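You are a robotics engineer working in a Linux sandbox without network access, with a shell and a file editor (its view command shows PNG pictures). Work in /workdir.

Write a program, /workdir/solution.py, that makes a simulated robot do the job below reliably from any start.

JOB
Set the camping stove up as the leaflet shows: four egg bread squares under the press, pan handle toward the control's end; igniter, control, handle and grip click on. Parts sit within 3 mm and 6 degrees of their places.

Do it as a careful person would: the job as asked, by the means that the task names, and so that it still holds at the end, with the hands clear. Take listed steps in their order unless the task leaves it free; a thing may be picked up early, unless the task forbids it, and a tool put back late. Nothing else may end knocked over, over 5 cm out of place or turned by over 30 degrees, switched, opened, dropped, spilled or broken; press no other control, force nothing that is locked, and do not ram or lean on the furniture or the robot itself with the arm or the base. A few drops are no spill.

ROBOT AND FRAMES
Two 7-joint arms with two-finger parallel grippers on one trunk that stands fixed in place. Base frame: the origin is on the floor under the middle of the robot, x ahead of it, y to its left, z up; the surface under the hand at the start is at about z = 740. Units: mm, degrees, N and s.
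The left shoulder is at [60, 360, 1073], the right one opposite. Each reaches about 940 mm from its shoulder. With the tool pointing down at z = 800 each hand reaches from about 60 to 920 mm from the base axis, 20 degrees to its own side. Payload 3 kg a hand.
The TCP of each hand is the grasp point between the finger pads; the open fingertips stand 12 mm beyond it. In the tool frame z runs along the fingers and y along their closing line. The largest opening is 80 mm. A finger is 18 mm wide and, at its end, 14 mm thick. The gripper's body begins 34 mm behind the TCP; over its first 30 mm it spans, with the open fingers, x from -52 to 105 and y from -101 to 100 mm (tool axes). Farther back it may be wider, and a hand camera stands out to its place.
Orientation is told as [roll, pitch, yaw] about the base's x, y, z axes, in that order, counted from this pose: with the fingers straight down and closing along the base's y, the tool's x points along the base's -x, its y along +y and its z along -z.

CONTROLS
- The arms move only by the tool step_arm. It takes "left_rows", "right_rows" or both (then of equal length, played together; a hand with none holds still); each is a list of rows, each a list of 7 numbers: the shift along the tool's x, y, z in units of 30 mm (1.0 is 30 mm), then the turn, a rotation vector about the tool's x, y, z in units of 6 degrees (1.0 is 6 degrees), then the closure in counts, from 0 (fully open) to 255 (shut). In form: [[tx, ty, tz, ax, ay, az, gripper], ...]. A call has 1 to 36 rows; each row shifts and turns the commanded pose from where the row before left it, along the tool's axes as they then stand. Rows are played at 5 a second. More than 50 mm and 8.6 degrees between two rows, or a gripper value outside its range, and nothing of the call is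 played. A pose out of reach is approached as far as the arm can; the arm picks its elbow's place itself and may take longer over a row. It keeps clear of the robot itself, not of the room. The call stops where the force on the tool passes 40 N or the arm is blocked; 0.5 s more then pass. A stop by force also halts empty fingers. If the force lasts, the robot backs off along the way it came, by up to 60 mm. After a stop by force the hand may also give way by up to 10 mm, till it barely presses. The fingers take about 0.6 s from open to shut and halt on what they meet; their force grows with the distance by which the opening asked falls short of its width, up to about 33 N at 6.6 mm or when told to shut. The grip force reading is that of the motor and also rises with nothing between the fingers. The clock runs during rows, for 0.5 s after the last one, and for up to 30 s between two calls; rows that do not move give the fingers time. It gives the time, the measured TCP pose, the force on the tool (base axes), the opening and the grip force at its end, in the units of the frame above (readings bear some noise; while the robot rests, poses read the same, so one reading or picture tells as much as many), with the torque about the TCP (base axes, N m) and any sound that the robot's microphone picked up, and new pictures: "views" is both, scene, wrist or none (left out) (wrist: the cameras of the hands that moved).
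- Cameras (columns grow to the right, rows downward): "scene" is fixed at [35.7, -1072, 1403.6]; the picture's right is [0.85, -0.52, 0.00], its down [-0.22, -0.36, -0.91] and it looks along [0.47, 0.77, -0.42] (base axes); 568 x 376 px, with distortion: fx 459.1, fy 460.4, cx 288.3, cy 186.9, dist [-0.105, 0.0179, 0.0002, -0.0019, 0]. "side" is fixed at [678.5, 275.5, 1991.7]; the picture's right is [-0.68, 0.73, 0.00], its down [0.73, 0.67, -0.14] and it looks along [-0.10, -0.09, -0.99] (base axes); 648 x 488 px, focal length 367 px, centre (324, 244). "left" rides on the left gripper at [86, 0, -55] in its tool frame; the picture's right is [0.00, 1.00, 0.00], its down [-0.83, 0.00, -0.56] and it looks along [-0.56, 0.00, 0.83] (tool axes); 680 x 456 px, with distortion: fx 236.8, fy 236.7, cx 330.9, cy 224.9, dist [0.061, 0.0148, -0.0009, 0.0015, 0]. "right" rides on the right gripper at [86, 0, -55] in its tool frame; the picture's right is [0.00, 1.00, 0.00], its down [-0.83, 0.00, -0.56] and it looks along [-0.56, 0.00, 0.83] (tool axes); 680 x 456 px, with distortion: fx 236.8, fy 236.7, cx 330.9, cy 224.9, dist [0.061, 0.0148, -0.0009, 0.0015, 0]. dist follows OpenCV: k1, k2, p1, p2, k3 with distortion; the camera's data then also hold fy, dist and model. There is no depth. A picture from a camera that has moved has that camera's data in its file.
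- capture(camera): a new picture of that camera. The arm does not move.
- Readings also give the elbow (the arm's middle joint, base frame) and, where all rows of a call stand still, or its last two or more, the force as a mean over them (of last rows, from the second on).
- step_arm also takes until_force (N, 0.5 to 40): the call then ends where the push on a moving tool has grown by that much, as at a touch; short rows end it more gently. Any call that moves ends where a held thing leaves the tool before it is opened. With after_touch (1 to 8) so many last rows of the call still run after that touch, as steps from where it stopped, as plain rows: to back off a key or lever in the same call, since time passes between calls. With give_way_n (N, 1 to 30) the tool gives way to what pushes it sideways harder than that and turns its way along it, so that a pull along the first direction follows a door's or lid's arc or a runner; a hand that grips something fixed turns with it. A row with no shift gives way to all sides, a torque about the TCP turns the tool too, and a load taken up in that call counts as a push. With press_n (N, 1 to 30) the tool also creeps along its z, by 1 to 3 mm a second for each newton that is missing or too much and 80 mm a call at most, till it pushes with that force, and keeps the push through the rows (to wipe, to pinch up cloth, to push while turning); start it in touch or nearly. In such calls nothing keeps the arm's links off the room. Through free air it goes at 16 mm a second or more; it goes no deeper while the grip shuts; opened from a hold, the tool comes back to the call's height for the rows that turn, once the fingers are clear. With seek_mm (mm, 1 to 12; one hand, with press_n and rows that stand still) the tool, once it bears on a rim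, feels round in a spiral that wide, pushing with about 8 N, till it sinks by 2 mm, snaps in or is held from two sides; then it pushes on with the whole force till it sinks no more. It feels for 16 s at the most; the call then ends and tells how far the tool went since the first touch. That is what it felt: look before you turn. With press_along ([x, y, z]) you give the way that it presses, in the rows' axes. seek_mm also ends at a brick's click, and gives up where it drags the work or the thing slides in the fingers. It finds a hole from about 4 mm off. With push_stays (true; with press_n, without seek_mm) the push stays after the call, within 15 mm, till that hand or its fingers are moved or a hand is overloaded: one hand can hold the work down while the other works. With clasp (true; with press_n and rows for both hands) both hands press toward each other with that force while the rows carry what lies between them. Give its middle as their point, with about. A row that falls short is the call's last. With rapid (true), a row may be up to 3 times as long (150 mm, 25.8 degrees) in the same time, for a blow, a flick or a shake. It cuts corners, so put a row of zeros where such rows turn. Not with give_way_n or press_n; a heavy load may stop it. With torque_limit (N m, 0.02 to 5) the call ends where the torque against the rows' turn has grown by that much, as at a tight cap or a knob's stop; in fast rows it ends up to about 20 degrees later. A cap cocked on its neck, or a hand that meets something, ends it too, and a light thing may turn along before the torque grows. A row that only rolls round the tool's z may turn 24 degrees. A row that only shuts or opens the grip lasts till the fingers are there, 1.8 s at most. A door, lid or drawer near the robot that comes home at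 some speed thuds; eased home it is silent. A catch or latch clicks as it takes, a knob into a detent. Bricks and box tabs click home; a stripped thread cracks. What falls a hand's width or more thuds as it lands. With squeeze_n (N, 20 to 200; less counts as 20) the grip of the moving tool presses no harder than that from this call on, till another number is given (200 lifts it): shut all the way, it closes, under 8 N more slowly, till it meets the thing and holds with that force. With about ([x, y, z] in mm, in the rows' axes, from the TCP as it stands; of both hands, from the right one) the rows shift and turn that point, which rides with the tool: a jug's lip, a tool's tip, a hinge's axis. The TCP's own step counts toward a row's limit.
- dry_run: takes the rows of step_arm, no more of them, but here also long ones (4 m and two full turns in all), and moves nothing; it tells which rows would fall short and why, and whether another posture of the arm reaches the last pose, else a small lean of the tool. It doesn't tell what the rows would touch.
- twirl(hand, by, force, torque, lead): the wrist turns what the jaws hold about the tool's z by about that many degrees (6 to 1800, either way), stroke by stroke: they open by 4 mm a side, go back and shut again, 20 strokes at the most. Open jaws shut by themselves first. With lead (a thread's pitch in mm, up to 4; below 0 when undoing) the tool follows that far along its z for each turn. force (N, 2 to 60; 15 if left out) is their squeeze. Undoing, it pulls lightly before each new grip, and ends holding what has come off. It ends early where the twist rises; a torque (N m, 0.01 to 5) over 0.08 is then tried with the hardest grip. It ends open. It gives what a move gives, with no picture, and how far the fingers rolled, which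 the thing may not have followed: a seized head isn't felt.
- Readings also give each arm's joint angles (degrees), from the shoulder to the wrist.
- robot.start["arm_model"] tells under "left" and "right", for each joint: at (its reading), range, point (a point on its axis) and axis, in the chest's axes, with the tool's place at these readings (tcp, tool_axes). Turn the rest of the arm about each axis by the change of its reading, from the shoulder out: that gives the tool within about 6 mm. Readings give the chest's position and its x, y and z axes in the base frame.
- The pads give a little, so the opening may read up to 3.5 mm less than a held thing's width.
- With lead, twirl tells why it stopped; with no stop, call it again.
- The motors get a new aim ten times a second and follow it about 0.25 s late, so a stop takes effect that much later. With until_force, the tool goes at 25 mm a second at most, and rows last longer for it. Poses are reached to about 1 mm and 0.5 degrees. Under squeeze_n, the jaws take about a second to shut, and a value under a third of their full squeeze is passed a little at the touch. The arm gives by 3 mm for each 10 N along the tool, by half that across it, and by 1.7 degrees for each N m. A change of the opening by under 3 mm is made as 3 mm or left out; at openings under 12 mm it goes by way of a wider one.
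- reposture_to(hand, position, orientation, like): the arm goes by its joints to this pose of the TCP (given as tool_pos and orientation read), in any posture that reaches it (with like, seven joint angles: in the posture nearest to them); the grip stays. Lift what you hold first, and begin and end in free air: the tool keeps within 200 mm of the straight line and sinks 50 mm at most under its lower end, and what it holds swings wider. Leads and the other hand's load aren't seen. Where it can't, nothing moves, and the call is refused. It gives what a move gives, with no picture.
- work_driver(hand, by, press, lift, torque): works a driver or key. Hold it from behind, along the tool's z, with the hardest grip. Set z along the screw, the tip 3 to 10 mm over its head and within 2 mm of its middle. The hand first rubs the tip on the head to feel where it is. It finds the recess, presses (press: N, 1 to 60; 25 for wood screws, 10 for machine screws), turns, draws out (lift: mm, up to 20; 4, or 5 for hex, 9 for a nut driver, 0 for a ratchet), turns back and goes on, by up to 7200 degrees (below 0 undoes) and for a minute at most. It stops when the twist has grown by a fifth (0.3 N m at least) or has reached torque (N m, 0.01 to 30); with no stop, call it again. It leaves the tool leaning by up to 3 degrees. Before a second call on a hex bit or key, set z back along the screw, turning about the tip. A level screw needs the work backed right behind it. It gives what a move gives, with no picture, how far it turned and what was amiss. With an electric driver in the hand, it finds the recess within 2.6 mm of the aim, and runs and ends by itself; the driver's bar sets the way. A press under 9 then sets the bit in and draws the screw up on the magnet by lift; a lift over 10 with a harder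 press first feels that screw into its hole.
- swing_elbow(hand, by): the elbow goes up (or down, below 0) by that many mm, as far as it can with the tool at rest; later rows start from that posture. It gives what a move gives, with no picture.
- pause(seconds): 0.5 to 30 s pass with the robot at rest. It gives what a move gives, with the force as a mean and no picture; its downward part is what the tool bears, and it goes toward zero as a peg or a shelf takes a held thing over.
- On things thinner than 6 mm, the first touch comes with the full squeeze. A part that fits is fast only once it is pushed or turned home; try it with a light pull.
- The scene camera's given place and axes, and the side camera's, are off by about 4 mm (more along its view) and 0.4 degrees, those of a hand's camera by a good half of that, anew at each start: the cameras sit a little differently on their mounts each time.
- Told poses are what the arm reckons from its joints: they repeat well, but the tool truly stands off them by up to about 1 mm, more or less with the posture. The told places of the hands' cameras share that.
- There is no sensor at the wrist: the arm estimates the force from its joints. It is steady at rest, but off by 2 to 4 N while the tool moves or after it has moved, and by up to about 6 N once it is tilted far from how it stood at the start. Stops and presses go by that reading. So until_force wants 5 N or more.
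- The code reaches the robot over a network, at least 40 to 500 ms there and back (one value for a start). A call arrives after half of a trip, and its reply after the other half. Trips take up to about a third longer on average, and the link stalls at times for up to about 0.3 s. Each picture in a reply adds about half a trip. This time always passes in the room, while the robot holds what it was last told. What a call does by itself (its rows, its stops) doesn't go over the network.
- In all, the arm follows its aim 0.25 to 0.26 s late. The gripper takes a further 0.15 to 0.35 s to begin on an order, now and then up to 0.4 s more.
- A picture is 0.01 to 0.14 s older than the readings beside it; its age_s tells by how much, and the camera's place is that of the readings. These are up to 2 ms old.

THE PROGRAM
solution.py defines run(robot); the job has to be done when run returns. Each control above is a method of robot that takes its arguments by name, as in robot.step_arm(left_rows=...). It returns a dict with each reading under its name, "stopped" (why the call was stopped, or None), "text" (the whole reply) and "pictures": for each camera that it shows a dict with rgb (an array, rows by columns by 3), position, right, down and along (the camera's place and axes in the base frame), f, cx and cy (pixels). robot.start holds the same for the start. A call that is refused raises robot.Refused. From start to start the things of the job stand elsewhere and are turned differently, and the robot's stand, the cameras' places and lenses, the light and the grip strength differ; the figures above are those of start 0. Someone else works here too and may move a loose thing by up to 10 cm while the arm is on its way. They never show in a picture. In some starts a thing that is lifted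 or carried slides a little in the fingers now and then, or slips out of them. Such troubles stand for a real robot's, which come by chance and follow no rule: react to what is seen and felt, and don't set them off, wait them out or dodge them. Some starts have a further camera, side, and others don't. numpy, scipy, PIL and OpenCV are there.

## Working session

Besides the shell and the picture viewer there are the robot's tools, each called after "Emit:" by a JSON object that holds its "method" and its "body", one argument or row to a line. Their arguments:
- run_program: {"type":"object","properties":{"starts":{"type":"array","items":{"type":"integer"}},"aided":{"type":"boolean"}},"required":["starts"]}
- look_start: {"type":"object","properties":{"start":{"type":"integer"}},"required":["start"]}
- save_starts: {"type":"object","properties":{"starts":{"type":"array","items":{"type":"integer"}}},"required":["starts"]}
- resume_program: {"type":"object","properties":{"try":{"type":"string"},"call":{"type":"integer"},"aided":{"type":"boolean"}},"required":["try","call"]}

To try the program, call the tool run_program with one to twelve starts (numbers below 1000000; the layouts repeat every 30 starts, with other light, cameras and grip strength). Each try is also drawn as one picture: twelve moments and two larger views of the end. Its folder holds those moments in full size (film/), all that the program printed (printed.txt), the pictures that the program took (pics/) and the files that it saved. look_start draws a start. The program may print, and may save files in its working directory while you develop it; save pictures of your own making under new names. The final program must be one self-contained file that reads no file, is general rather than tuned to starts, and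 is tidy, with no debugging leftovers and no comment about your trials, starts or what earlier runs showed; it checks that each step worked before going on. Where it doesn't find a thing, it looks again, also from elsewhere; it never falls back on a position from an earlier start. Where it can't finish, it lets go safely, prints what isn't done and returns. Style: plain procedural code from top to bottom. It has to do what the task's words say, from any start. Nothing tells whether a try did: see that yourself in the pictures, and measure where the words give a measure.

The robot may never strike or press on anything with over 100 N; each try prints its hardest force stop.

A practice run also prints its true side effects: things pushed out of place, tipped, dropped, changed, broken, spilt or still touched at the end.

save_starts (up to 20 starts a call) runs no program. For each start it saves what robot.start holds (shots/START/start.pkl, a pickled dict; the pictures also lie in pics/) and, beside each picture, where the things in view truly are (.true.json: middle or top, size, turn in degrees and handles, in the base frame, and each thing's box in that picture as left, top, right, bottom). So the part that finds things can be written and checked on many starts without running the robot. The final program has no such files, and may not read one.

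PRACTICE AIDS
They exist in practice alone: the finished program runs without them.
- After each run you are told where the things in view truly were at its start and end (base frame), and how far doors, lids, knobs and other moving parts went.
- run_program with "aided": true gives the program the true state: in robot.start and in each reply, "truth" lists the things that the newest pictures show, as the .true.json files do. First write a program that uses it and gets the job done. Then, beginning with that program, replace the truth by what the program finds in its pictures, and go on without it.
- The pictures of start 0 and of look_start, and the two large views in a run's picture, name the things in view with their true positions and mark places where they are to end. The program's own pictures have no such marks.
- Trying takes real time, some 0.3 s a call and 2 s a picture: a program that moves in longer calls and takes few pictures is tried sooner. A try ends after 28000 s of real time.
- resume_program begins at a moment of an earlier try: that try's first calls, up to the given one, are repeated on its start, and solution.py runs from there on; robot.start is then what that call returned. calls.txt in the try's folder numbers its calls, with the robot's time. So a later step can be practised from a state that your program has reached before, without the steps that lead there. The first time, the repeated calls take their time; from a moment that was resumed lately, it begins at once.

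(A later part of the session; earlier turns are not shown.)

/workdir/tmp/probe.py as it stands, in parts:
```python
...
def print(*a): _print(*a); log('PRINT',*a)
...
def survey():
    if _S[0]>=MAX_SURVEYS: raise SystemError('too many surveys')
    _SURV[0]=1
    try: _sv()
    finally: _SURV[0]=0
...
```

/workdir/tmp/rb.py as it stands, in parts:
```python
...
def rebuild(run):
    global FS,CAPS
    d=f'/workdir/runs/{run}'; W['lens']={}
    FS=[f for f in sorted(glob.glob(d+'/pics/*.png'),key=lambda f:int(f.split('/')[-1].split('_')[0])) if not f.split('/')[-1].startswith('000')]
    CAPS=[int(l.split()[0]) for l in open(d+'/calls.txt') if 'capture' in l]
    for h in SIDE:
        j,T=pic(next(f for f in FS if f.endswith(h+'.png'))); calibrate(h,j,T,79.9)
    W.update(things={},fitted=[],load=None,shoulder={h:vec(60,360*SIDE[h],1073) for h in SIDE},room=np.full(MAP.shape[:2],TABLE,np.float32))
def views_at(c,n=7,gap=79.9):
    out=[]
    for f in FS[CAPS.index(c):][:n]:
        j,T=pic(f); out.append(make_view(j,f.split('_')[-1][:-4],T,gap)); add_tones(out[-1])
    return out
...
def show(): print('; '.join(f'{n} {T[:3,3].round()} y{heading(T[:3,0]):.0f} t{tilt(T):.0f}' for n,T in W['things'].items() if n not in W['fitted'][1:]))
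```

```bash
cd /workdir; cat src/c_find.py src/d_arm.py
```

```text
# ---------------------------------------------------------------- finding the parts on the table

CELL = 2.5
MAP_X, MAP_Y = np.arange(150, 1150, CELL), np.arange(-800, 800, CELL)
MAP = np.stack(np.broadcast_arrays(MAP_X[:, None], MAP_Y, 0.0), -1).astype(np.float32)
LEAFLET_LEAN = 0.65


def cell_of(points):
    i = np.clip((points[..., 0] - MAP_X[0]) / CELL + 0.5, 0, len(MAP_X) - 1).astype(int)
    j = np.clip((points[..., 1] - MAP_Y[0]) / CELL + 0.5, 0, len(MAP_Y) - 1).astype(int)
    return i, j


def brush(size):
    n = 2 * round(size / CELL) + 1
    return cv2.getStructuringElement(cv2.MORPH_ELLIPSE, (n, n))


def ramp(value, start, end):
    return np.clip((value - start) / (end - start), 0, 1)


def add_tones(view):
    """Grades each pixel from 0 to 1 for each tone, with the bare table's colour as the reference."""
    log = np.log(cv2.GaussianBlur(view['rgb'].astype(np.float32), (0, 0), 1.0) + 6)
    colour = np.dstack([log[..., 0] - log[..., 1], log[..., 1] - log[..., 2], log.mean(2)])
    table = (MAP[::6, ::6] + TABLE * UP).reshape(-1, 3)
    table = table[in_sight(view, table) & (np.linalg.norm(table - view['at'][:3, 3], axis=1) < 520)]
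    seen = sample(colour, project(view, table)[None])[0]
    warm = seen[(seen[:, 0] > 0.13) & (seen[:, 0] < 0.5)]
    red, yellow, light = np.moveaxis(colour - np.median(warm if len(warm) > 20 else seen, 0), -1, 0)
    not_green = ramp(red, -0.5, -0.38)
    view['tones'] = dict(
        grey=ramp(red, -0.1, -0.18) * ramp(yellow, 0.05, -0.08) * ramp(light, -0.6, -0.1) * not_green,
        dark=ramp(red, -0.03, -0.14) * ramp(yellow, 0.2, 0) * ramp(light, 0.25, -0.25) * not_green,
        yellow=ramp(red, -0.04, -0.11) * ramp(yellow, 0.05, 0.2) * not_green,
        brass=ramp(yellow, 0.3, 0.5) * ramp(red, -0.14, -0.07) * ramp(red, 0.35, 0.2),
        red=ramp(red, 0.35, 0.6),
        brown=ramp(red - 0.3 * yellow, 0.05, 0.12) * ramp(red, 0.5, 0.3),
        wood=ramp(abs(red - 0.3 * yellow), 0.12, 0.08) * ramp(abs(yellow), 0.42, 0.32) * ramp(red, -0.17, -0.12))
    view['planes'] = {}


def plane(view, z):
    """The pixel of each map cell at height z, and how much this view counts there."""
    z = round(z / 4) * 4
    if z not in view['planes']:
        points = MAP[::2, ::2] + z * UP
        pixels = cv2.resize(project(view, points).astype(np.float32), MAP.shape[1::-1])
        reach = np.linalg.norm(MAP + z * UP - view['at'][:3, 3], axis=-1)
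        view['planes'][z] = pixels, (sample(view['free'], pixels) * (300 / reach) ** 6).astype(np.float32)
    return view['planes'][z]


def tone_map(views, tone, z):
    total, weights = 0, 0.002
    for view in views:
        pixels, weight = plane(view, z)
        total, weights = total + sample(view['tones'][tone], pixels) * weight, weights + weight
    return total / weights


def relief(name, T):
    """The part's top surface as a height map over the table."""
    top = np.zeros(MAP.shape[:2], np.float32)
    for s in SHAPES[kind(name)]:
        if tilt(T) > 10:
            rim = carry(T, np.vstack([loop(s, z, 0, 3)[0] for z in (s['z0'], s['z1'])]))
            patch = cv2.fillConvexPoly(0 * top, cv2.convexHull(np.int32(np.transpose(cell_of(rim)[::-1]))), 1)
            top = np.maximum(top, patch * rim[:, 2].max())
            continue
        (i0, i1), (j0, j1) = cell_of(T[:3, 3] + radius(name) * vec(-1.1, 1.1)[:, None])
        d = beyond(s, carry(inverse(T @ s['at']), MAP[i0:i1, j0:j1] + T[2, 3] * UP))
        top[i0:i1, j0:j1] = np.maximum(top[i0:i1, j0:j1], ((d < 0.5) & (d > -s['wall'] - 0.5)) * (T[2, 3] + s['z1']))
    return top


def tone_kernels(name, yaw):
    """For each tone and height of the part, a kernel: that tone on the part, and not round it."""
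    n = int((radius(name) + 12) / CELL)
    grid = np.stack(np.broadcast_arrays(np.arange(-n, n + 1)[:, None], np.arange(-n, n + 1), 0), -1) * CELL
    shape = [block(12, 7, 1, 0, 8, tone='grey')] if name == 'igniter' else SHAPES[name]
    areas, near = {}, np.full(grid.shape[:2], np.inf)
    for s in shape:
        d = beyond(s, carry(inverse(flat(0, 0, 0, yaw) @ s['at']), grid))
        d = np.maximum(d, -s['wall'] - d)
        near = np.minimum(near, d)
        if s['tone']:
            areas[s['tone'], s['z1']] = areas.get((s['tone'], s['z1']), False) | (d < 0)
    around = (near > 4) & (near < 12)
    share = {key: area.sum() ** 0.25 for key, area in areas.items()}
    return {key: (area / area.sum() - around / around.sum()) * share[key] / sum(share.values())
            for key, area in areas.items()}


def candidates(name, views, allowed, floor, number):
    """The places where the part's tones fit best, as (score, pose)."""
    period = 180 if name == 'igniter' else PERIOD[name]
    yaws = np.arange(0, max(period, 1), 6 if radius(name) > 60 else 15)
    maps, best, best_yaw = {}, np.zeros(allowed.shape, np.float32), np.zeros(allowed.shape)
    for yaw in yaws:
        score = 0
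        for (tone, z), kernel in tone_kernels(name, yaw).items():
            if (tone, z) not in maps:
                maps[tone, z] = tone_map(views, tone, floor + z)
            score = score + cv2.filter2D(maps[tone, z], -1, kernel.astype(np.float32))
        best_yaw[score > best] = yaw
        best = np.maximum(best, score)
    best *= allowed
    found = []
    for _ in range(number):
        i, j = np.unravel_index(np.argmax(best), best.shape)
        if best[i, j] < 0.1:
            break
        found.append((best[i, j], flat(MAP_X[i], MAP_Y[j], floor, best_yaw[i, j])))
        cv2.circle(best, (int(j), int(i)), round(max(0.4 * radius(name), 14) / CELL), 0, -1)
    return found


def best_views(views, T, number=4):
    place = T[None, :3, 3] + 10 * UP
    worth = [(0.3 + in_sight(view, place)[0]) * (sample(view['frame'], project(view, place)[None])[0, 0] + 0.1)
             / np.linalg.norm(place - view['at'][:3, 3]) for view in views]
    return [views[k] for k in np.argsort(worth)[::-1][:number]]


def locate(name, views, allowed, others, number=1, floor=TABLE, sure=True):
    """Up to number poses of a part in the views, the most convincing first; with sure, only plain ones."""
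    results = []
    for score, T in candidates(name, views, allowed, floor, number + 3):
        guesses = [T @ flat(0, 0, 0, yaw) for yaw in ((0, 180) if name == 'stove' else (0,))]
        if name in LYING and name in W['fallen']:
            step = dict(igniter=180, handle=360).get(name, 40)
            guesses += [T @ flat(0, 0, 0, yaw) @ LYING[name] for yaw in range(0, 360, step)]
        if name in TELLTALES and name in W['fallen']:
            guesses.append(T @ upturned(name))
        fits = []
        for guess in guesses:
            turns = 9 if PERIOD[name] else 20 if lies(guess) else 0
            slack = 12 if name == 'handle' and lies(guess) else 6
            span = (slack, slack, 0, 0, 0, turns)
            fits.append(fit(name, guess, best_views(views, T), span, others=others, tries=42 * slack))
        T, support = max(fits, key=lambda f: f[1])
        results.append((score * support, support, T))
    results.sort(key=lambda r: -r[0])
    chosen = []
    for merit, support, T in results:
        plain = merit > 0.2 or support > 0.42 or not sure
        if plain and merit > 0.06 and support > 0.22 and all(apart(T, other) > radius(name) for other in chosen):
            chosen.append(T)
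    return chosen[:number]


def silhouettes(view, things):
    mask = np.zeros(view['free'].shape, np.float32)
    for name, T in things:
        pixels = project(view, carry(T, hull(name, 8)))
        if np.abs(pixels).max() < 3000:
            cv2.fillConvexPoly(mask, cv2.convexHull(pixels.round().astype(np.int32)), 1)
    return cv2.dilate(mask, np.ones((7, 7)))


def bare_table(views):
    """Where any view shows the table's wood."""
    bare = np.zeros(MAP.shape[:2], np.uint8)
    for view in views:
        pixels, weight = plane(view, TABLE)
        wood = np.uint8((sample(view['tones']['wood'], pixels) > 0.5) & (weight > 0.004))
        bare |= cv2.morphologyEx(wood, cv2.MORPH_OPEN, brush(3))
    return bare


def map_walls(views):
    """The heights of the walls and of the leaflets, which lean back from the edge of the bare table."""
    bare = cv2.morphologyEx(bare_table(views), cv2.MORPH_OPEN, brush(10))
    _, labels, stats, _ = cv2.connectedComponentsWithStats(bare)
    bare = (labels > 0) & (stats[labels, cv2.CC_STAT_AREA] * CELL ** 2 > 6000)
    rear, left = MAP_X[bare.sum(1) > 12].max(), MAP_Y[bare.sum(0) > 40].max()
    far = np.where(bare, MAP_X[:, None], 0).max(0)
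    screened = (far < rear - 120) & (MAP_Y < left - 250)
    foot = np.median(far[screened & (np.abs(MAP_Y) < 200)]) if screened[np.abs(MAP_Y) < 200].any() else rear
    screened = np.uint8((far < foot + 30) & (MAP_Y < left - 250))[None]
    screened = cv2.morphologyEx(screened, cv2.MORPH_OPEN, np.ones((1, 50), np.uint8))[0]
    room = TABLE + np.clip((MAP[..., 0] - foot) / LEAFLET_LEAN, 0, 285) * screened
    room[(MAP[..., 0] > rear) | (MAP[..., 1] > left)] = 3000
    return room.astype(np.float32)


def map_clutter(views, walls, things):
    """The heights of things that are no part of the job: whatever no view shows to be empty."""
    shown = np.zeros(MAP.shape[:2])
    for view in views:
        pixels, weight = plane(view, TABLE)
        shown += (weight > 0.01) * (1 - sample(silhouettes(view, things), pixels))
    taken = np.uint8((shown > 0.9) & (bare_table(views) == 0) & (walls <= TABLE) & (MAP[..., 0] > 330))
    for name, T in things:
        taken &= cv2.dilate(relief(name, T), brush(6)) == 0
    taken = cv2.morphologyEx(taken, cv2.MORPH_OPEN, brush(5)) > 0
    points, top = MAP[taken], np.full(taken.sum(), TABLE + 90.0)
    for z in TABLE + np.arange(85, 0, -5):
        for view in views if len(points) else ():
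            pixels = project(view, points + z * UP)[:, None]
            wood = cv2.erode(view['tones']['wood'], np.ones((3, 3))) * view['free']
            top[sample(wood, pixels)[:, 0] > 0.5] = z
    labels = cv2.connectedComponents(np.uint8(taken))[1][taken]
    for label in np.unique(labels):
        top[labels == label] = np.minimum(top[labels == label], np.percentile(top[labels == label], 30) + 20)
    clutter = np.full(MAP.shape[:2], TABLE, np.float32)
    clutter[taken] = top
    return clutter


def open_table(walls, things):
    """The cells where the middle of a further part can lie."""
    top = walls
    for name, T in things:
        top = np.maximum(top, cv2.morphologyEx(relief(name, T), cv2.MORPH_CLOSE, brush(20)))
    return cv2.dilate(top, brush(6)) <= TABLE


# ---------------------------------------------------------------- reach and clearance

UPPER_ARM, FOREARM, ELBOW_KINK, WRIST_OFFSET, TOOL_LENGTH = 326.6, 392.8, np.radians(12.1), 88.0, 206.9
LEVELS = vec(0, 2.5, 5, 7.5, 12.5, 20, 32.5, 50, 65, 80)

# Balls that hold the hand (tool x, y, z, radius), and the radii of those along the arm.
HAND_BALLS = np.array([(0, y, -64, 40) for y in (-72, -36, 0, 36, 72)]
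                      + [(-34, 0, -62, 26), (92, 0, -60, 26), (55, 0, -82, 24), (0, -18, -10, 26), (0, 18, -10, 26)]
                      + [(0, 0, -135, 50), (0, 0, -175, 50), (60, 0, -140, 32)], float)
ARM_RADII = vec(50, 65, 65, 65, 65, 65, 80)


def dot(a, b):
    return (a * b).sum(-1, keepdims=True)


def spread(T, points):
    """The points under each of the poses T."""
    return points @ T[:, :3, :3].transpose(0, 2, 1) + T[:, None, :3, 3]


def posture(hand, T):
    """For tool poses, elbow up: the margin to the arm's limits, the last joint's angle and balls along the arm."""
    shoulder, z = W['shoulder'][hand], T[:, :3, 2]
    hub = T[:, :3, 3] - TOOL_LENGTH * z
    axis = unit(unit((hub - shoulder) * [1, 1, 0]) - 0.6 * UP)
    for _ in range(10):
        outward = unit(axis - dot(axis, z) * z)
        wrist = hub - WRIST_OFFSET * outward
        span = np.linalg.norm(wrist - shoulder, axis=1, keepdims=True)
        level = unit((wrist - shoulder) * [1, 1, 0])
        bend = np.arccos(np.clip((FOREARM ** 2 + span ** 2 - UPPER_ARM ** 2) / (2 * FOREARM * span), -1, 1))
        slope = np.arcsin((wrist - shoulder)[:, 2:] / span) - bend
        axis = unit(axis + np.cos(slope - ELBOW_KINK) * level + np.sin(slope - ELBOW_KINK) * UP)
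    forearm = FOREARM * (np.cos(slope) * level + np.sin(slope) * UP)
    hinge = unit(np.cross(axis, z))
    twist, flex = (np.degrees(np.arccos(np.clip(c, -1, 1))) for c in (dot(hinge, np.cross(UP, level)), dot(axis, z)))
    roll = SIDE[hand] * np.degrees(np.arctan2(-dot(outward, T[:, :3, 1]), -dot(outward, T[:, :3, 0])))
    roll = wrap(roll + 45) - 45
    margin = np.hstack([UPPER_ARM + FOREARM - 2 - span, span - 230, 110 - twist, flex - 16, 160 - flex,
                        158 - abs(roll + 45)]).min(1)
    links = [hub - 20 * z, wrist - 60 * hinge, wrist + 60 * hinge] + [wrist - f * forearm for f in (0.2, 0.45, 0.7, 1)]
    return margin, roll[:, 0], np.stack(links, 1)


def arm_balls(hand, T):
    centres = np.concatenate([spread(T, HAND_BALLS[:, :3]), posture(hand, T)[2]], 1)
    return centres, np.r_[HAND_BALLS[:, 3], ARM_RADII]


def arms_apart(hand, T, other):
    """How far the arm at each of the poses T stays from the other arm, whose tool is at other."""
    (mine, radii), (others, _) = arm_balls(hand, T), arm_balls(partner(hand), other[None])
    return (np.linalg.norm(mine[:, :, None] - others[0], axis=-1) - radii[:, None] - radii).min((1, 2))


def box_skin(box, step):
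    axes = [np.linspace(lo, hi, int(np.ceil((hi - lo) / step)) + 1) for lo, hi in box]
    points = np.array(list(itertools.product(*axes)))
    return points[((points == points.min(0)) | (points == points.max(0))).any(1) & (points[:, 2] > points[:, 2].min())]


def body_points():
    shell = box_skin(((-20, 20), (-102, 102), (-106, -34)), 10)
    shell[:, 0] *= 1 + 0.6 * ramp(shell[:, 2], -34, -75)
    shell = shell[(shell[:, 2] > -62) | (np.abs(shell[:, 1]) > 95) | (shell[:, 2] < -95)]
    wrist = [loop(disc(45, 0, 0), z, 0, 18)[0] for z in (-110, -135, -160, -185)]
    return np.vstack([shell, *wrist, box_skin(((-52, -28), (-13, 13), (-84, -43)), 10),
                      box_skin(((75, 109), (-12, 12), (-80, -48)), 10),
                      box_skin(((28, 75), (-8, 8), (-90, -72)), 18), box_skin(((45, 90), (-25, 25), (-170, -118)), 26)])


def finger_points(narrow, wide):
    """Points on the space that the fingers sweep between two openings."""
    one = np.vstack([box_skin((x, (narrow / 2 + y[0], wide / 2 + y[1]), z), 6 if z[1] > 0 else 11)
                     for x, y, z in FINGER_BOXES])
    return np.vstack([one, one * [1, -1, 1]])


BODY = body_points()


def obstacles(things, skip=()):
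    """The height map of the room and the things, widened by each of LEVELS."""
    top = W['room']
    for name, T in things.items():
        if name not in skip:
            top = np.maximum(top, relief(name, T))
    maps = [top]
    for k in range(1, len(LEVELS)):
        maps.append(cv2.dilate(top, brush(LEVELS[k])) if LEVELS[k] < 25
                    else cv2.dilate(maps[-1], brush(LEVELS[k] - LEVELS[k - 1])))
    return np.dstack(maps)


def clearance(heights, points, depth=7, upward=1):
    """How far points stay from the obstacles; upward scales what a gap above a surface counts."""
    above = upward * (points[..., 2:].astype(np.float32) - heights[(*cell_of(points), slice(depth))])
    return np.maximum(above, np.float32([-1e9, *LEVELS[:depth - 1]])).min(-1)


def rooms(hand, T, heights, fingers, strain=0):
    """For each tool pose: the margins of the joints, the arm's links, the hand's body and the fingers."""
    result = np.full((len(T), 4), -1.0)
    result[:, 0], _, links = posture(hand, T)
    result[:, 1] = (clearance(heights, links, len(LEVELS)) - ARM_RADII).min(1)
    for part in np.array_split(np.flatnonzero((result[:, :2] >= -strain).all(1)), len(T) // 200 + 1):
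        result[part, 2] = clearance(heights, spread(T[part], BODY)).min(1)
        result[part, 3] = clearance(heights, spread(T[part], fingers), 6, 3).min(1)
    return result


# ---------------------------------------------------------------- moving

def partner(hand):
    return 'left' if hand == 'right' else 'right'


def tool(hand):
    angles = W['last'][hand + '_orientation']
    return pose(W['last'][hand + '_tool_pos'], Rotation.from_euler('xyz', angles, degrees=True).as_matrix() @ DOWN)


def opening(hand):
    return W['last'][hand + '_finger_gap']


def state_of(hand, T):
    """A tool pose as position, lean and yaw, with the yaw wound the way that the last joint allows."""
    axis = np.cross(-UP, T[:3, 2])
    lean = unit(axis) * np.degrees(np.arctan2(np.linalg.norm(axis), -T[2, 2]))
    yaw = heading((turn(-lean) @ T[:3, :3] @ DOWN)[:, 0])
    near = SIDE[hand] * posture(hand, T[None])[1][0] + heading(T[:3, 3] - W['shoulder'][hand])
    return np.r_[T[:3, 3], lean[:2], near + wrap(yaw - near)]


def poses_of(states):
    T = np.tile(np.eye(4), (len(states), 1, 1))
    T[:, :3, :3] = turn(np.c_[states[:, 3:5], 0 * states[:, 5]]) @ turn(states[:, 5:] * UP) @ DOWN
    T[:, :3, 3] = states[:, :3]
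    return T


def between(states, pace):
    """Evenly spaced states through the given ones, one for each row."""
    steps = [states[0][None]]
    for a, b in zip(states, states[1:]):
        n = int(np.ceil(max(np.linalg.norm((b - a)[:3]) / pace, np.linalg.norm((b - a)[3:]) / 7.5)))
        steps.append(np.linspace(a, b, n + 1)[1:])
    return np.vstack(steps)


def command(control, **arguments):
    try:
        W['last'] = W['last'] | dict(heard=None) | getattr(W['robot'], control)(**arguments)
    except W['robot'].Refused as refusal:
        raise RuntimeError(f'{control} was refused: {refusal}')


def send(hand, rows, **options):
    """Plays rows and returns why the arm stopped, if it did."""
    for k in range(0, len(rows), 36):
        batch = [[*map(float, row), W['closure'][hand]] for row in rows[k:k + 36]]
        command('step_arm', **{hand + '_rows': batch}, **options)
        W['clicked'] |= 'snap' in str(W['last'].get('heard'))
        if W['last']['stopped']:
            return W['last']['stopped']
    return None


def follow(hand, states, pace=28, **options):
    states = between([state_of(hand, tool(hand)), *states], pace)
    T = poses_of(states)
    steps = inverse(T[:-1]) @ T[1:]
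    if not len(steps):
        return None
    turns = Rotation.from_matrix(steps[:, :3, :3]).as_rotvec(degrees=True)
    stop = send(hand, np.vstack([np.c_[steps[:, :3, 3] / 30, turns / 6], np.zeros(6)]), **options)
    if stop and 'left the tool' in stop:
        # A soft or sliding part sets this stop off too, so the camera has the last word.
        if W['load']:
            rest(hand, 4)
            check_load(look(W['load']['hand']))
        reached = np.argmin(np.linalg.norm(states - state_of(hand, tool(hand)), axis=1))
        return follow(hand, states[min(reached + 1, len(states) - 1):], 1.1 * pace, **options)
    if stop and 'until_force' not in options:
        raise RuntimeError(f'the {hand} arm was stopped: {stop}')
    return stop


def move(hand, *stops, pace=28, **options):
    """Moves the tool in straight lines through the given poses."""
    return follow(hand, [state_of(hand, T) for T in stops], pace, **options)


def rest(hand, rows=1, **options):
    return send(hand, np.zeros((rows, 6)), **options)


def set_gap(hand, gap):
    W['closure'][hand] = int(round(255 * (1 - min(gap, 80) / 80)))
    rest(hand)


def lift_elbow(hand):
    """Turning the tool swings the elbow aside, out of the space that was found free for it."""
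    links = posture(hand, tool(hand)[None])[2][0]
    if np.linalg.norm(W['last'][hand + '_elbow'] - links[-1]) > 35:
        command('swing_elbow', hand=hand, by=100)
    like = list(W['last'][hand + '_joint angles'])
    if abs(like[2]) > 14 and tool(hand)[2, 3] > 950:
        like[0], like[2] = float(-SIDE[hand] * heading(links[3] - W['shoulder'][hand])), 0.0
        with contextlib.suppress(RuntimeError):
            command('reposture_to', hand=hand, position=list(W['last'][hand + '_tool_pos']),
                    orientation=list(W['last'][hand + '_orientation']), like=like)


def routes(hand, start, end):
    """Ways from one state to another, the plainest first: up, across and down."""
    middle = (start + end) / 2
    home = vec(560, 140 * SIDE[hand], 0, 0, 0, 0)
    low, high = sorted((start[2], end[2]))
    levels = min(high, max(low, 1010)) + vec(0, 30, 70, -30, -60, 120, -90, 180, -120, -150)
    for z in [*levels[levels >= low], low]:
        a, b = (np.r_[s[:2], z, s[3:]] for s in (start, end))
        yield [a, b]
        for pull in (0, 0.5, 1):
            spot = np.r_[middle[:2] + pull * (home - middle)[:2], z, 0, 0]
            yield [a, np.r_[spot, middle[5]], b]
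            yield [a, np.r_[spot, start[5]], np.r_[spot, end[5]], b]
        for share in (0.2, 0.4):
            yield from ([a, b + share * (a - b)], [a + share * (b - a), b])


def room_along(hand, states, heights, load):
    """The least room along a way. What is tight at one of its ends is put up with near that end."""
    T = poses_of(states)
    room = np.c_[rooms(hand, T, heights, finger_points(opening(hand), opening(hand)), 30),
                 arms_apart(hand, T, tool(partner(hand))), clearance(heights, spread(T, load)).min(1)]
    near = np.linalg.norm(states[:, None, :2] - states[[0, -1], :2], axis=-1) < 60
    room[(near[..., None] & (room[:, None] >= room[[0, -1]] - [2, 0, 1, 1, 1, 1])).any(1)] = 99
    return room[:, 2:].min() if room[:, 0].min() > -2 and room[:, 1].min() >= 0 else 0


def travel(hand, target, load=np.zeros((1, 3))):
    """Takes the tool to target along a way that is free for the arm, the hand and the points load."""
    start, end = state_of(hand, tool(hand)), state_of(hand, target)
    heights = obstacles(W['things'])
    best, best_room = None, 0
    for way in routes(hand, start, end):
        room = room_along(hand, between([start, *way, end], 15), heights, load)
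        if room > best_room:
            best, best_room = way, room
        if best_room >= 20:
            break
    if best_room < 5:
        raise RuntimeError(f'there is no free way for the {hand} hand')
    states = between([start, *best, end], 27)[1:]
    for part in np.array_split(states, len(states) // 11 + 1):
        follow(hand, part)
        lift_elbow(hand)


def parking(hand):
    return pose((400, 370 * SIDE[hand], 1150), attitude())


def park(hand):
    if np.linalg.norm(tool(hand) - parking(hand)) > 20:
        travel(hand, parking(hand))


def get_ready(hand, gap):
    park(partner(hand))
    set_gap(hand, gap)


def look(hand):
    command('capture', camera=hand)
    return make_view(W['last']['pictures'][hand], hand, tool(hand), opening(hand))
```

```bash
cd /workdir; cat > tmp/mem.py <<'E'
exec(open('tmp/rb.py').read())
import resource
def m(t): print(t, resource.getrusage(resource.RUSAGE_SELF).ru_maxrss//1024,'MB', round(time.process_time(),1),'s',flush=True)
m('start'); rebuild('060_start75'); m('cal')
q=views_at(CAPS[0],7); m('views')
def lr(o):
    n=sum(map(len,o.values()))
    if not q: raise SystemExit('second round wanted')
    return [q.pop(0) for _ in range(n)]
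V=list(q)
look_round=lr
survey(); m('survey'); show()
print([len(v['planes']) for v in V], [ (a.nbytes+b.nbytes)/1e6 for a,b in list(V[0]['planes'].values())[:1]])
E
python3 tmp/mem.py; cat src/e_plan.py
```

```text
start 88 MB 0.6 s
cal 151 MB 0.7 s
views 216 MB 1.0 s
survey 462 MB 11.9 s
stove [633. -40. 740.] y-90 t0; pan [545. 219. 740.] y-90 t0; bowl [609. 425. 740.] y0 t0; press [906. 205. 740.] y1 t0; stand [826. 417. 740.] y85 t0; bread 1 [778. -56. 740.] y-0 t0; bread 2 [789.  20. 740.] y75 t0; bread 3 [ 798. -177.  740.] y-3 t0; bread 4 [756. 142. 740.] y70 t0; grip [ 723. -225.  740.] y0 t0; ring [ 646. -262.  740.] y0 t0; base [461.  13. 740.] y0 t0; cover [ 787. -342.  740.] y0 t0; control [ 567. -235.  740.] y-168 t0; handle [ 387. -237.  740.] y9 t0; igniter [ 461. -304.  747.] y142 t90
[10, 10, 10, 10, 10, 10, 10] [3.072]
# ---------------------------------------------------------------- choosing grips

# The jaws' opening on each part. The soft bread is held by a little less, the rest by force.
WIDTH = dict(igniter=13, control=33, bowl=3, base=53, ring=55, cover=55, stand=5, pan=3, handle=22, bread=48.3,
             press=22, grip=33)
CLICKS = ('igniter', 'control', 'handle', 'grip')
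PITCHES = (0, 5, 10, 15, 20, 30, 38, -10, -17, -28)
# The ways to hold a lying part: x and z of the point between the pads, yaw, opening and further pitches.
LYING_HOLDS = dict(igniter=[(2.8, 0, 0, 13, (42,)), (2.8, 0, 180, 13, ()), (0, 0, 90, 26, ()), (0, 0, 270, 26, ())],
                   control=[(5, 19, 0, 33, (45,)), (5, 19, 180, 33, ()), (0, 19, 90, 20, ()), (0, 19, 270, 20, ())],
                   handle=[(x, 16, yaw, 16.5, ()) for x in (65, 95) for yaw in (0, 180)],
                   grip=[(4, 17, 0, 33, (47,)), (4, 17, 180, 33, ()), (-3, 17, 90, 27, ()), (-3, 17, 270, 27, ())])
# The height at which the pads take a part that is upside down.
UPTURNED_HOLDS = dict(control=12, base=13, ring=11, cover=11, handle=11, grip=17)
OPEN_BY, LOOSE_BY = 17, 6
STAND_OFF = 90.0
DETOUR = 12.0


def pinch(x, y, z, yaw, pitch, roll, gap, floor=0.0):
    """The tool's pose with the pads' middle at the point, or as much higher as the open fingers need."""
    R = attitude(yaw, pitch, roll)
    depth = np.abs(R[2]) @ [9, (gap + OPEN_BY) / 2 + 14.4, 9]
    return pose(vec(x, y, max(z, floor + depth + 2)) - 3 * R[:, 2], R)


def holds(name):
    """The ways to hold an upright part: the point between the pads, yaw, roll, opening and a price.

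    Those with a price of 5 or more serve only to fetch it.
    """
    gap = WIDTH[name]
    if name == 'bowl':
        return [(0, 78.5 * side, 13, 0, -9 * side, gap, 0) for side in (-1, 1)]
    if name == 'pan':
        return [(*(spin(yaw) @ vec(0, 78 * side, 17)), yaw, -9 * side, gap, 0)
                for yaw in (0, 90, 180, 270) for side in (-1, 1) if (spin(yaw) @ vec(0, side, 0))[0] < 0.5]
    if name == 'stand':
        return [(r, r, 42, yaw, 0, gap, r - 38.5 > 0) for r in (38, 45) for yaw in (45, 225)]
    if name == 'handle':
        return [(x, 0, 11, yaw, roll, gap, 5 * (x > 0) + abs(roll) / 2) for yaw in (0, 180)
                for x in (0, 35, 65, 95) for roll in ((0, -12, 12) if x else (0,))]
    if name == 'bread':
        return ([(x, 0, 15.5, 0, roll, gap, abs(x) / 5 + abs(roll)) for x in (0, -11, 11) for roll in (0, -8, 8)]
                + [(0, 0, 15.5, yaw, 0, 61, 10) for yaw in (39, 45, 51)])
    z = dict(grip=19, ring=11, cover=14).get(name, 12)
    return [(0, 0, z, yaw, roll, gap, abs(roll)) for yaw in range(0, dict(control=360, press=90).get(name, 1), 15)
            for roll in ((0, -9, 9) if name in ('base', 'control', 'grip') else (0,))]


def grips(name):
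    """All grips of a part: the tool's pose in the part's frame as it takes it and as it then holds it."""
    found = []
    for (x, y, z, yaw, roll, gap, price), pitch in itertools.product(holds(name), PITCHES):
        hold = pinch(x, y, z, yaw, pitch, roll, gap, 9 if name == 'press' else 0)
        fits = price < 5 and abs(pitch) <= (20 if name in CLICKS + ('bread',) else 38)
        price += (pitch / 14) ** 2 * (1.5 if pitch < 0 else 1)
        found.append(dict(take=hold, hold=hold, gap=gap, fits=fits, price=price))
    # The closing jaws swing a lying part into line; a steep slant serves to stand it up.
    for (x, z, yaw, gap, steep), swing in itertools.product(LYING_HOLDS.get(name, ()), (0, -10, 10, -20, 20)):
        for pitch in (0, 5, 10, 15, 22, 30, -15) + (() if swing else steep):
            take, hold = (inverse(LYING[name]) @ pinch(x, 0, z, yaw + s, pitch, 0, gap, -0.7) for s in (swing, 0))
            found.append(dict(take=take, hold=hold, gap=gap, fits=False,
                              price=(pitch / 25) ** 2 + abs(swing) / 2 + yaw % 180 / 10))
    return [grip for grip in found if not inside(name, carry(grip['take'], BODY), 4).any()]


def upturned_grips(name):
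    """The grips of a part that is upside down; the press's grip is then held by its stem."""
    found = []
    for (x, y, _, yaw, roll, gap, price), pitch in itertools.product(holds(name), PITCHES):
        gap = 23 if name == 'grip' else gap
        hold = inverse(upturned(name)) @ pinch(x, y, UPTURNED_HOLDS[name], yaw, pitch, roll, gap)
        found.append(dict(take=hold, hold=hold, gap=gap, fits=False, price=price + (pitch / 10) ** 2))
    return found


def grips_at(name, T):
    return upturned_grips(kind(name)) if tilt(T) > 135 else grips(kind(name))


def variants(name, T):
    """The poses in which the part would look just as it does at T."""
    step = 360 if lies(T) or name == 'control' else PERIOD[name] or 15
    return np.array([T @ flat(0, 0, 0, yaw) for yaw in range(0, 360, step)])


def rate(name, T, tools, gaps, heights, open_by):
    """For each hand and each tool pose in the part's frame: the lowest cost at T, and the part's pose for it.

    Little room costs more, and so does a pose like those at which the hand has failed more than once.
    """
    turned = variants(name, T)
    costs = np.empty((len(SIDE), len(tools), len(turned)))
    for (side, hand), gap in itertools.product(enumerate(SIDE), np.unique(gaps)):
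        poses = (turned[None] @ tools[gaps == gap, None]).reshape(-1, 4, 4)
        joints, links, body, tips = rooms(hand, poses, heights, finger_points(gap, gap + open_by)).T
        free = (joints >= 0) & (links >= 0) & (body >= 5) & (tips >= 2.5)
        free &= (poses[:, 2, 2] < -0.6) & (np.abs(poses[:, 2, 1]) < 0.33)
        far = free & (SIDE[hand] * poses[:, 1, 3] < -50)
        free[far] = arms_apart(hand, poses[far] + pose(110 * UP) - np.eye(4), parking(partner(hand))) > 25
        cost = (10 / np.clip(tips, 1, 7.5) + 30 / np.clip(body, 1, 20) + 20 / np.clip(joints + 3, 1, 40)
                + 6 / np.clip(links + 3, 1, 20) + np.maximum(-SIDE[hand] * poses[:, 1, 3] - 100, 0) / 50 - 3.6)
        setbacks = sum(np.linalg.norm((poses - at) * [1, 1, 1, 0.01], axis=(1, 2)) < 0.8
                       for by, at in W['failed'] if by == hand)
        cost += 4 * np.maximum(setbacks - 1, 0)
        costs[side, gaps == gap] = np.where(free, cost, np.inf).reshape(-1, len(turned))
    return costs.min(2), turned[costs.argmin(2)]


def layovers(name, things, heights, spots=3):
    """Poses in which a part can be set down in the open, to be taken anew."""
    free = np.uint8(heights[..., 0] <= TABLE)
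    room = np.minimum(cv2.distanceTransform(free, cv2.DIST_L2, 5) * CELL, 150)
    room = room * ((MAP[..., 0] > 400) & (MAP[..., 0] < 740) & (np.abs(MAP[..., 1]) < 380))
    room -= np.linalg.norm(MAP - vec(560, -100, 0), axis=-1) / 15
    middle = flat(-51.5 if name == 'handle' else 0, 0, 0)
    rests = [flat(0, 0, 0, yaw) @ middle for yaw in range(0, 360 if name == 'control' else max(PERIOD[name], 1), 30)]
    if lies(things.get(name, middle)):
        rests += [flat(0, 0, 0, yaw) @ LYING[name] for yaw in range(0, 360, 30)]
    places = []
    for _ in range(spots):
        i, j = np.unravel_index(np.argmax(room), room.shape)
        if room[i, j] > np.linalg.norm(carry(rests[-1], hull(name))[:, :2], axis=1).max():
            places += [flat(MAP_X[i], MAP_Y[j], TABLE) @ rest for rest in rests]
        cv2.circle(room, (int(j), int(i)), round(130 / CELL), 0, -1)
    if name in ('igniter', 'control'):
        places += [things['stove'] @ flat(x, y, 57.8) for x, y in ((85, 55), (45, -62), (-92, 60), (-92, -60))]
    return places


def fingertip(R, gap):
    """From the TCP, the lowest point of the shut fingers, or of the upper one if they are open."""
    upper = np.sign(R[2, 1] + 1e-9) * (gap / 2 + vec(0, 14.4))
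    corners = np.array([(x, y, 12) for x in (-9, 9) for y in (upper if gap else (-14.4, 14.4))]) @ R.T
    return corners[corners[:, 2] < corners[:, 2].min() + 0.5].mean(0)


def brace(hand, at_tool, heights):
    """How the other hand can hold the pan down while this one is at at_tool, and the room between the arms."""
    leans = [attitude(*lean) for lean in itertools.product(range(0, 360, 15), (0, 10, 20, 30, -10, -20), (0, -15, 15))]
    poses = seat('pan') @ np.array([pose(vec(-43, y, 3.6) - fingertip(R, 0), R)
                                    for R in leans for y in (-22, 22, -44, 44)])
    joints, links, body, tips = rooms(partner(hand), poses + pose(4 * UP) - np.eye(4), heights, finger_points(0, 0)).T
    room = np.min([arms_apart(partner(hand), poses, moved(at_tool, up * UP)) for up in (-50, 0, 50)], 0)
    room[(joints < 5) | (links < 0) | (body < 6) | (tips < 5)] = -np.inf
    best = np.argmax(np.minimum(room, 30) - 150 * poses[:, 2, 2])
    return poses[best], room[best]


def plan(name, things, goal, avoid=None):
    """The next move of a part: to goal if one grip serves, else to a layover. None if no grip reaches it.

    With avoid, a map of later obstacles, it goes to a layover from which it can be fetched then.
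    A part that one hand can't set upright gets no target: it has to change hands first.
    """
    part = kind(name)
    options = grips_at(name, things[name])
    taken, held, gaps, price, fits = (np.array([grip[key] for grip in options])
                                      for key in ('take', 'hold', 'gap', 'price', 'fits'))
    below = dict(cover='ring', bread='pan').get(part)
    heights = obstacles(things, [name, below if part == 'cover' and apart(things[name], goal) < 15 else None])
    take, sources = rate(part, things[name], taken, gaps, heights, OPEN_BY)
    take += price
    if not np.isfinite(take).any():
        return None
    if tilt(things[name]) > (45 if part == 'handle' else 135):
        side, k = np.unravel_index(np.argmin(take), take.shape)
        return dict(options[k], hand=list(SIDE)[side], source=sources[side, k], target=None, final=False, cost=99)
    finish, goals = rate(part, goal, held, gaps, obstacles(things, [name, below]), LOOSE_BY)
    finish[:, ~fits] = np.inf
    for side, k in np.argwhere(np.isfinite(finish)) if part == 'handle' else ():
        room = brace(list(SIDE)[side], goals[side, k] @ held[k], heights)[1]
        finish[side, k] += 60 / min(room - 7, 20) - 3 if room > 8 else np.inf
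    ends = [(finish, goals)] if avoid is None else []
    if avoid is not None or (take + finish).min() > DETOUR:
        heights = heights if avoid is None else np.maximum(heights, avoid)
        stops = [rate(part, T, held, gaps, heights, OPEN_BY) for T in layovers(part, things, heights)]
        onward = finish
        for _ in range(2 if stops else 0):
            values = [DETOUR + (cost + price + onward).min() for cost, _ in stops]
            onward = np.minimum(finish, np.min([cost + value for (cost, _), value in zip(stops, values)], 0))
        ends += [(cost + values[k], turned) for k, (cost, turned) in enumerate(stops)]
    totals = np.array([take + cost for cost, _ in ends])
    if not np.isfinite(totals).any():
        return None
    end, side, k = np.unravel_index(np.argmin(totals), totals.shape)
    return dict(options[k], hand=list(SIDE)[side], source=sources[side, k], target=ends[end][1][side, k],
                final=ends[end][1] is goals, cost=totals.min())


def plan_meeting(load, options):
    """Where the load can pass to the other hand, which takes it with one of the grips and can set it down so."""
    giver, taker, name = load['hand'], partner(load['hand']), kind(load['name'])
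    side, heights = list(SIDE).index(taker), obstacles(W['things'])
    held, gaps, price = (np.array([grip[key] for grip in options]) for key in ('hold', 'gap', 'price'))
    stops = [rate(name, T, held, gaps, heights, OPEN_BY) for T in layovers(name, W['things'], heights, 6)]
    costs = np.array([cost[side] + price for cost, _ in stops] or [price + np.inf])
    at_giver = KDTree(np.vstack([BODY, finger_points(load['gap'], load['gap'] + OPEN_BY)]))
    meetings = np.array([pose((600, 0, 1050), turn([-SIDE[giver] * lean, 0, 0]) @ attitude(yaw))
                         for lean in (70, 80, 90, 100, 110) for yaw in range(0, 360, 10)])
    best = dict(merit=-np.inf)
    for rank, k in enumerate(np.argsort(costs.min(0))):
        at_taker = np.vstack([BODY, finger_points(gaps[k], gaps[k] + OPEN_BY)])
        for offset in load['held'] @ variants(name, np.eye(4)) @ held[k]:
            room = at_giver.query(carry(offset, at_taker))[0].min()
            margin = np.min([posture(hand, meetings @ M @ pose(-back * UP))[0] for back in (0, STAND_OFF)
                             for hand, M in ((giver, np.eye(4)), (taker, offset))], 0)
            merit = min(room, 12) + min(margin.max(), 8) - 8 * abs(offset[1, 1]) - costs[:, k].min()
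            if room > 6 and margin.max() > 0 and merit > best['merit']:
                best = dict(options[k], merit=merit, place=meetings[np.argmax(margin)], offset=offset,
                            target=stops[np.argmin(costs[:, k])][1][side, k])
        if 'place' in best and rank > 10:
            break
    return best if 'place' in best else None


def purchases(name, T, way):
    """Points at which a fingertip can draw a part along way, each with its merit.

    The farther behind the part's middle it bears, the less it can tip it. A fallen part would
    roll or tip from under it, and is better raked with the fingertip on the table.
    """
    top = relief(name, T)
    crest = top > top.max() - 2.5
    inner = cv2.erode(np.uint8(crest), brush(5)) > 0
    spots = np.dstack([MAP[..., :2], top])[inner if inner.any() else crest]
    middle = spots.mean(0)
    depth, aside = (spots - middle) @ -way, np.abs(np.cross(spots - middle, way)[:, 2])
    found = [(spots[np.argmin(np.abs(depth - np.quantile(depth, share)) + 0.3 * aside)], 16 * share)
             for share in (0.85, 0.7, 0.5, 0.3, 0.1)]
    if kind(name) == 'bread':
        found += [(spots[np.argmax(side * np.cross(spots, way)[:, 2] - 0.3 * abs(depth))], 0) for side in (-1, 1)]
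    if tilt(T) > 45:
        rear = ((carry(T, hull(name)) - middle) @ -way).max()
        found += [(np.r_[(middle - (rear + gap) * way)[:2], TABLE + 2], 30 - gap / 2) for gap in (4, 8, 13, 19)]
    return found


def escapes(name, things):
    """The strokes along which a part can slide, each with its merit, in lists from the best to the last resort.

    One list leads toward the robot, the other to where a grip serves.
    """
    T, heights = things[name], obstacles(things, [name])
    beneath = obstacles(things, [name, 'handle']) if 'handle' in W['fitted'] else heights
    outside = carry(T, hull(name))
    middle, outside = outside.mean(0), outside[(outside[:, 2] > TABLE + 4) & (clearance(beneath, outside, 4) >= 0)]
    options = grips_at(name, T)
    taken, gaps, price = (np.array([grip[key] for grip in options]) for key in ('take', 'gap', 'price'))
    inward = (vec(450, 0.7 * middle[1], 0) - middle) * [1, 1, 0]
    nearer, clearer = [], []
    for bearing in (0, -25, 25, -60, 60, -90, 90, -120, 120, -150, 150, 180):
        shifts = np.arange(0, 91, 10)[:, None] * (spin(bearing) @ unit(inward))
        free = (clearance(beneath, outside + shifts[:, None], 4) >= 0).all(1) & (middle[0] + shifts[:, 0] > 360)
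        shifts = shifts[np.cumprod(free) > 0]
        if len(shifts) > 2:
            if abs(bearing) <= 60 and np.linalg.norm(inward) > 100:
                nearer.append((-abs(bearing) / 20, shifts))
            cost = (rate(kind(name), moved(T, shifts[-1]), taken, gaps, heights, OPEN_BY)[0] + price).min()
            clearer += [(-cost / 2, shifts)] if np.isfinite(cost) else []
    clearer = sorted(clearer, key=lambda escape: -escape[0])[:4]
    within_reach = np.isfinite(rate(kind(name), T, taken, gaps, obstacles({}), OPEN_BY)[0]).any()
    return [clearer, nearer] if within_reach else [nearer, clearer]


def best_stroke(name, things, shifts, hand, gap, leaning):
    """How a fingertip best draws a part through as many of the shifts as it can, with the wrist toward leaning."""
    T, heights, way = things[name], obstacles(things, [name]), unit(shifts[-1])
    axis = np.cross(UP, unit(leaning * [1, 1, 0]))
    leans = np.array([pose(-fingertip(R, gap), R) for angle in (0, 15, 20, 24, 28, 32, 36) for yaw in range(0, 360, 8)
                      for R in [turn(axis * angle) @ attitude(yaw)]])
    fingers, best = finger_points(gap, gap), dict(merit=-np.inf)
    for spot, worth in purchases(name, T, way):
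        poses = leans + pose(spot) - np.eye(4)
        poses = poses[posture(hand, poses)[0] >= 0]
        points = spread(poses, fingers)
        raking = spot[2] < TABLE + 4
        low = raking | (points[..., 2] < spot[2] - 2)
        poses = poses[~(inside(name, carry(inverse(T), points), 2) & low).any(1)]
        strokes = np.zeros(len(poses), int)
        for k, shift in enumerate(shifts):
            going = np.flatnonzero(strokes == k)
            joints, links, body, tips = rooms(hand, poses[going] + pose(shift) - np.eye(4), heights, fingers).T
            strokes[going[(joints >= 0) & (links >= 0) & (body >= 4) & (tips >= 2.5)]] += 1
        askew = np.abs(way @ poses[:, :3, :2]).min(1)
        merit = strokes + worth + 5 * poses[:, 2, 2] ** 2 - gap / 20 - 15 * raking * askew
        for k in np.flatnonzero(strokes > 2):
            if merit[k] > best['merit']:
                best = dict(merit=merit[k], hand=hand, gap=gap, start=poses[k], shift=shifts[strokes[k] - 1])
    return best


def plan_drag(name, things):
    """For a part that no grip reaches: how a fingertip can draw it to a better place. None if it can't."""
    place = things[name][:3, 3]
    for ways in escapes(name, things) if place[2] < TABLE + 35 else ():
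        for aslant in (None, 0, -60, 60):
            best = dict(merit=-np.inf)
            for hand, (merit, shifts), gap in itertools.product(SIDE, ways, (0, 20, 27, 32)):
                leaning = W['shoulder'][hand] - place if aslant is None else spin(aslant) @ shifts[-1]
                stroke = best_stroke(name, things, shifts, hand, gap, leaning)
                best = max(best, stroke | dict(merit=stroke['merit'] + merit), key=lambda either: either['merit'])
            if 'hand' in best:
                return best
    return None
```

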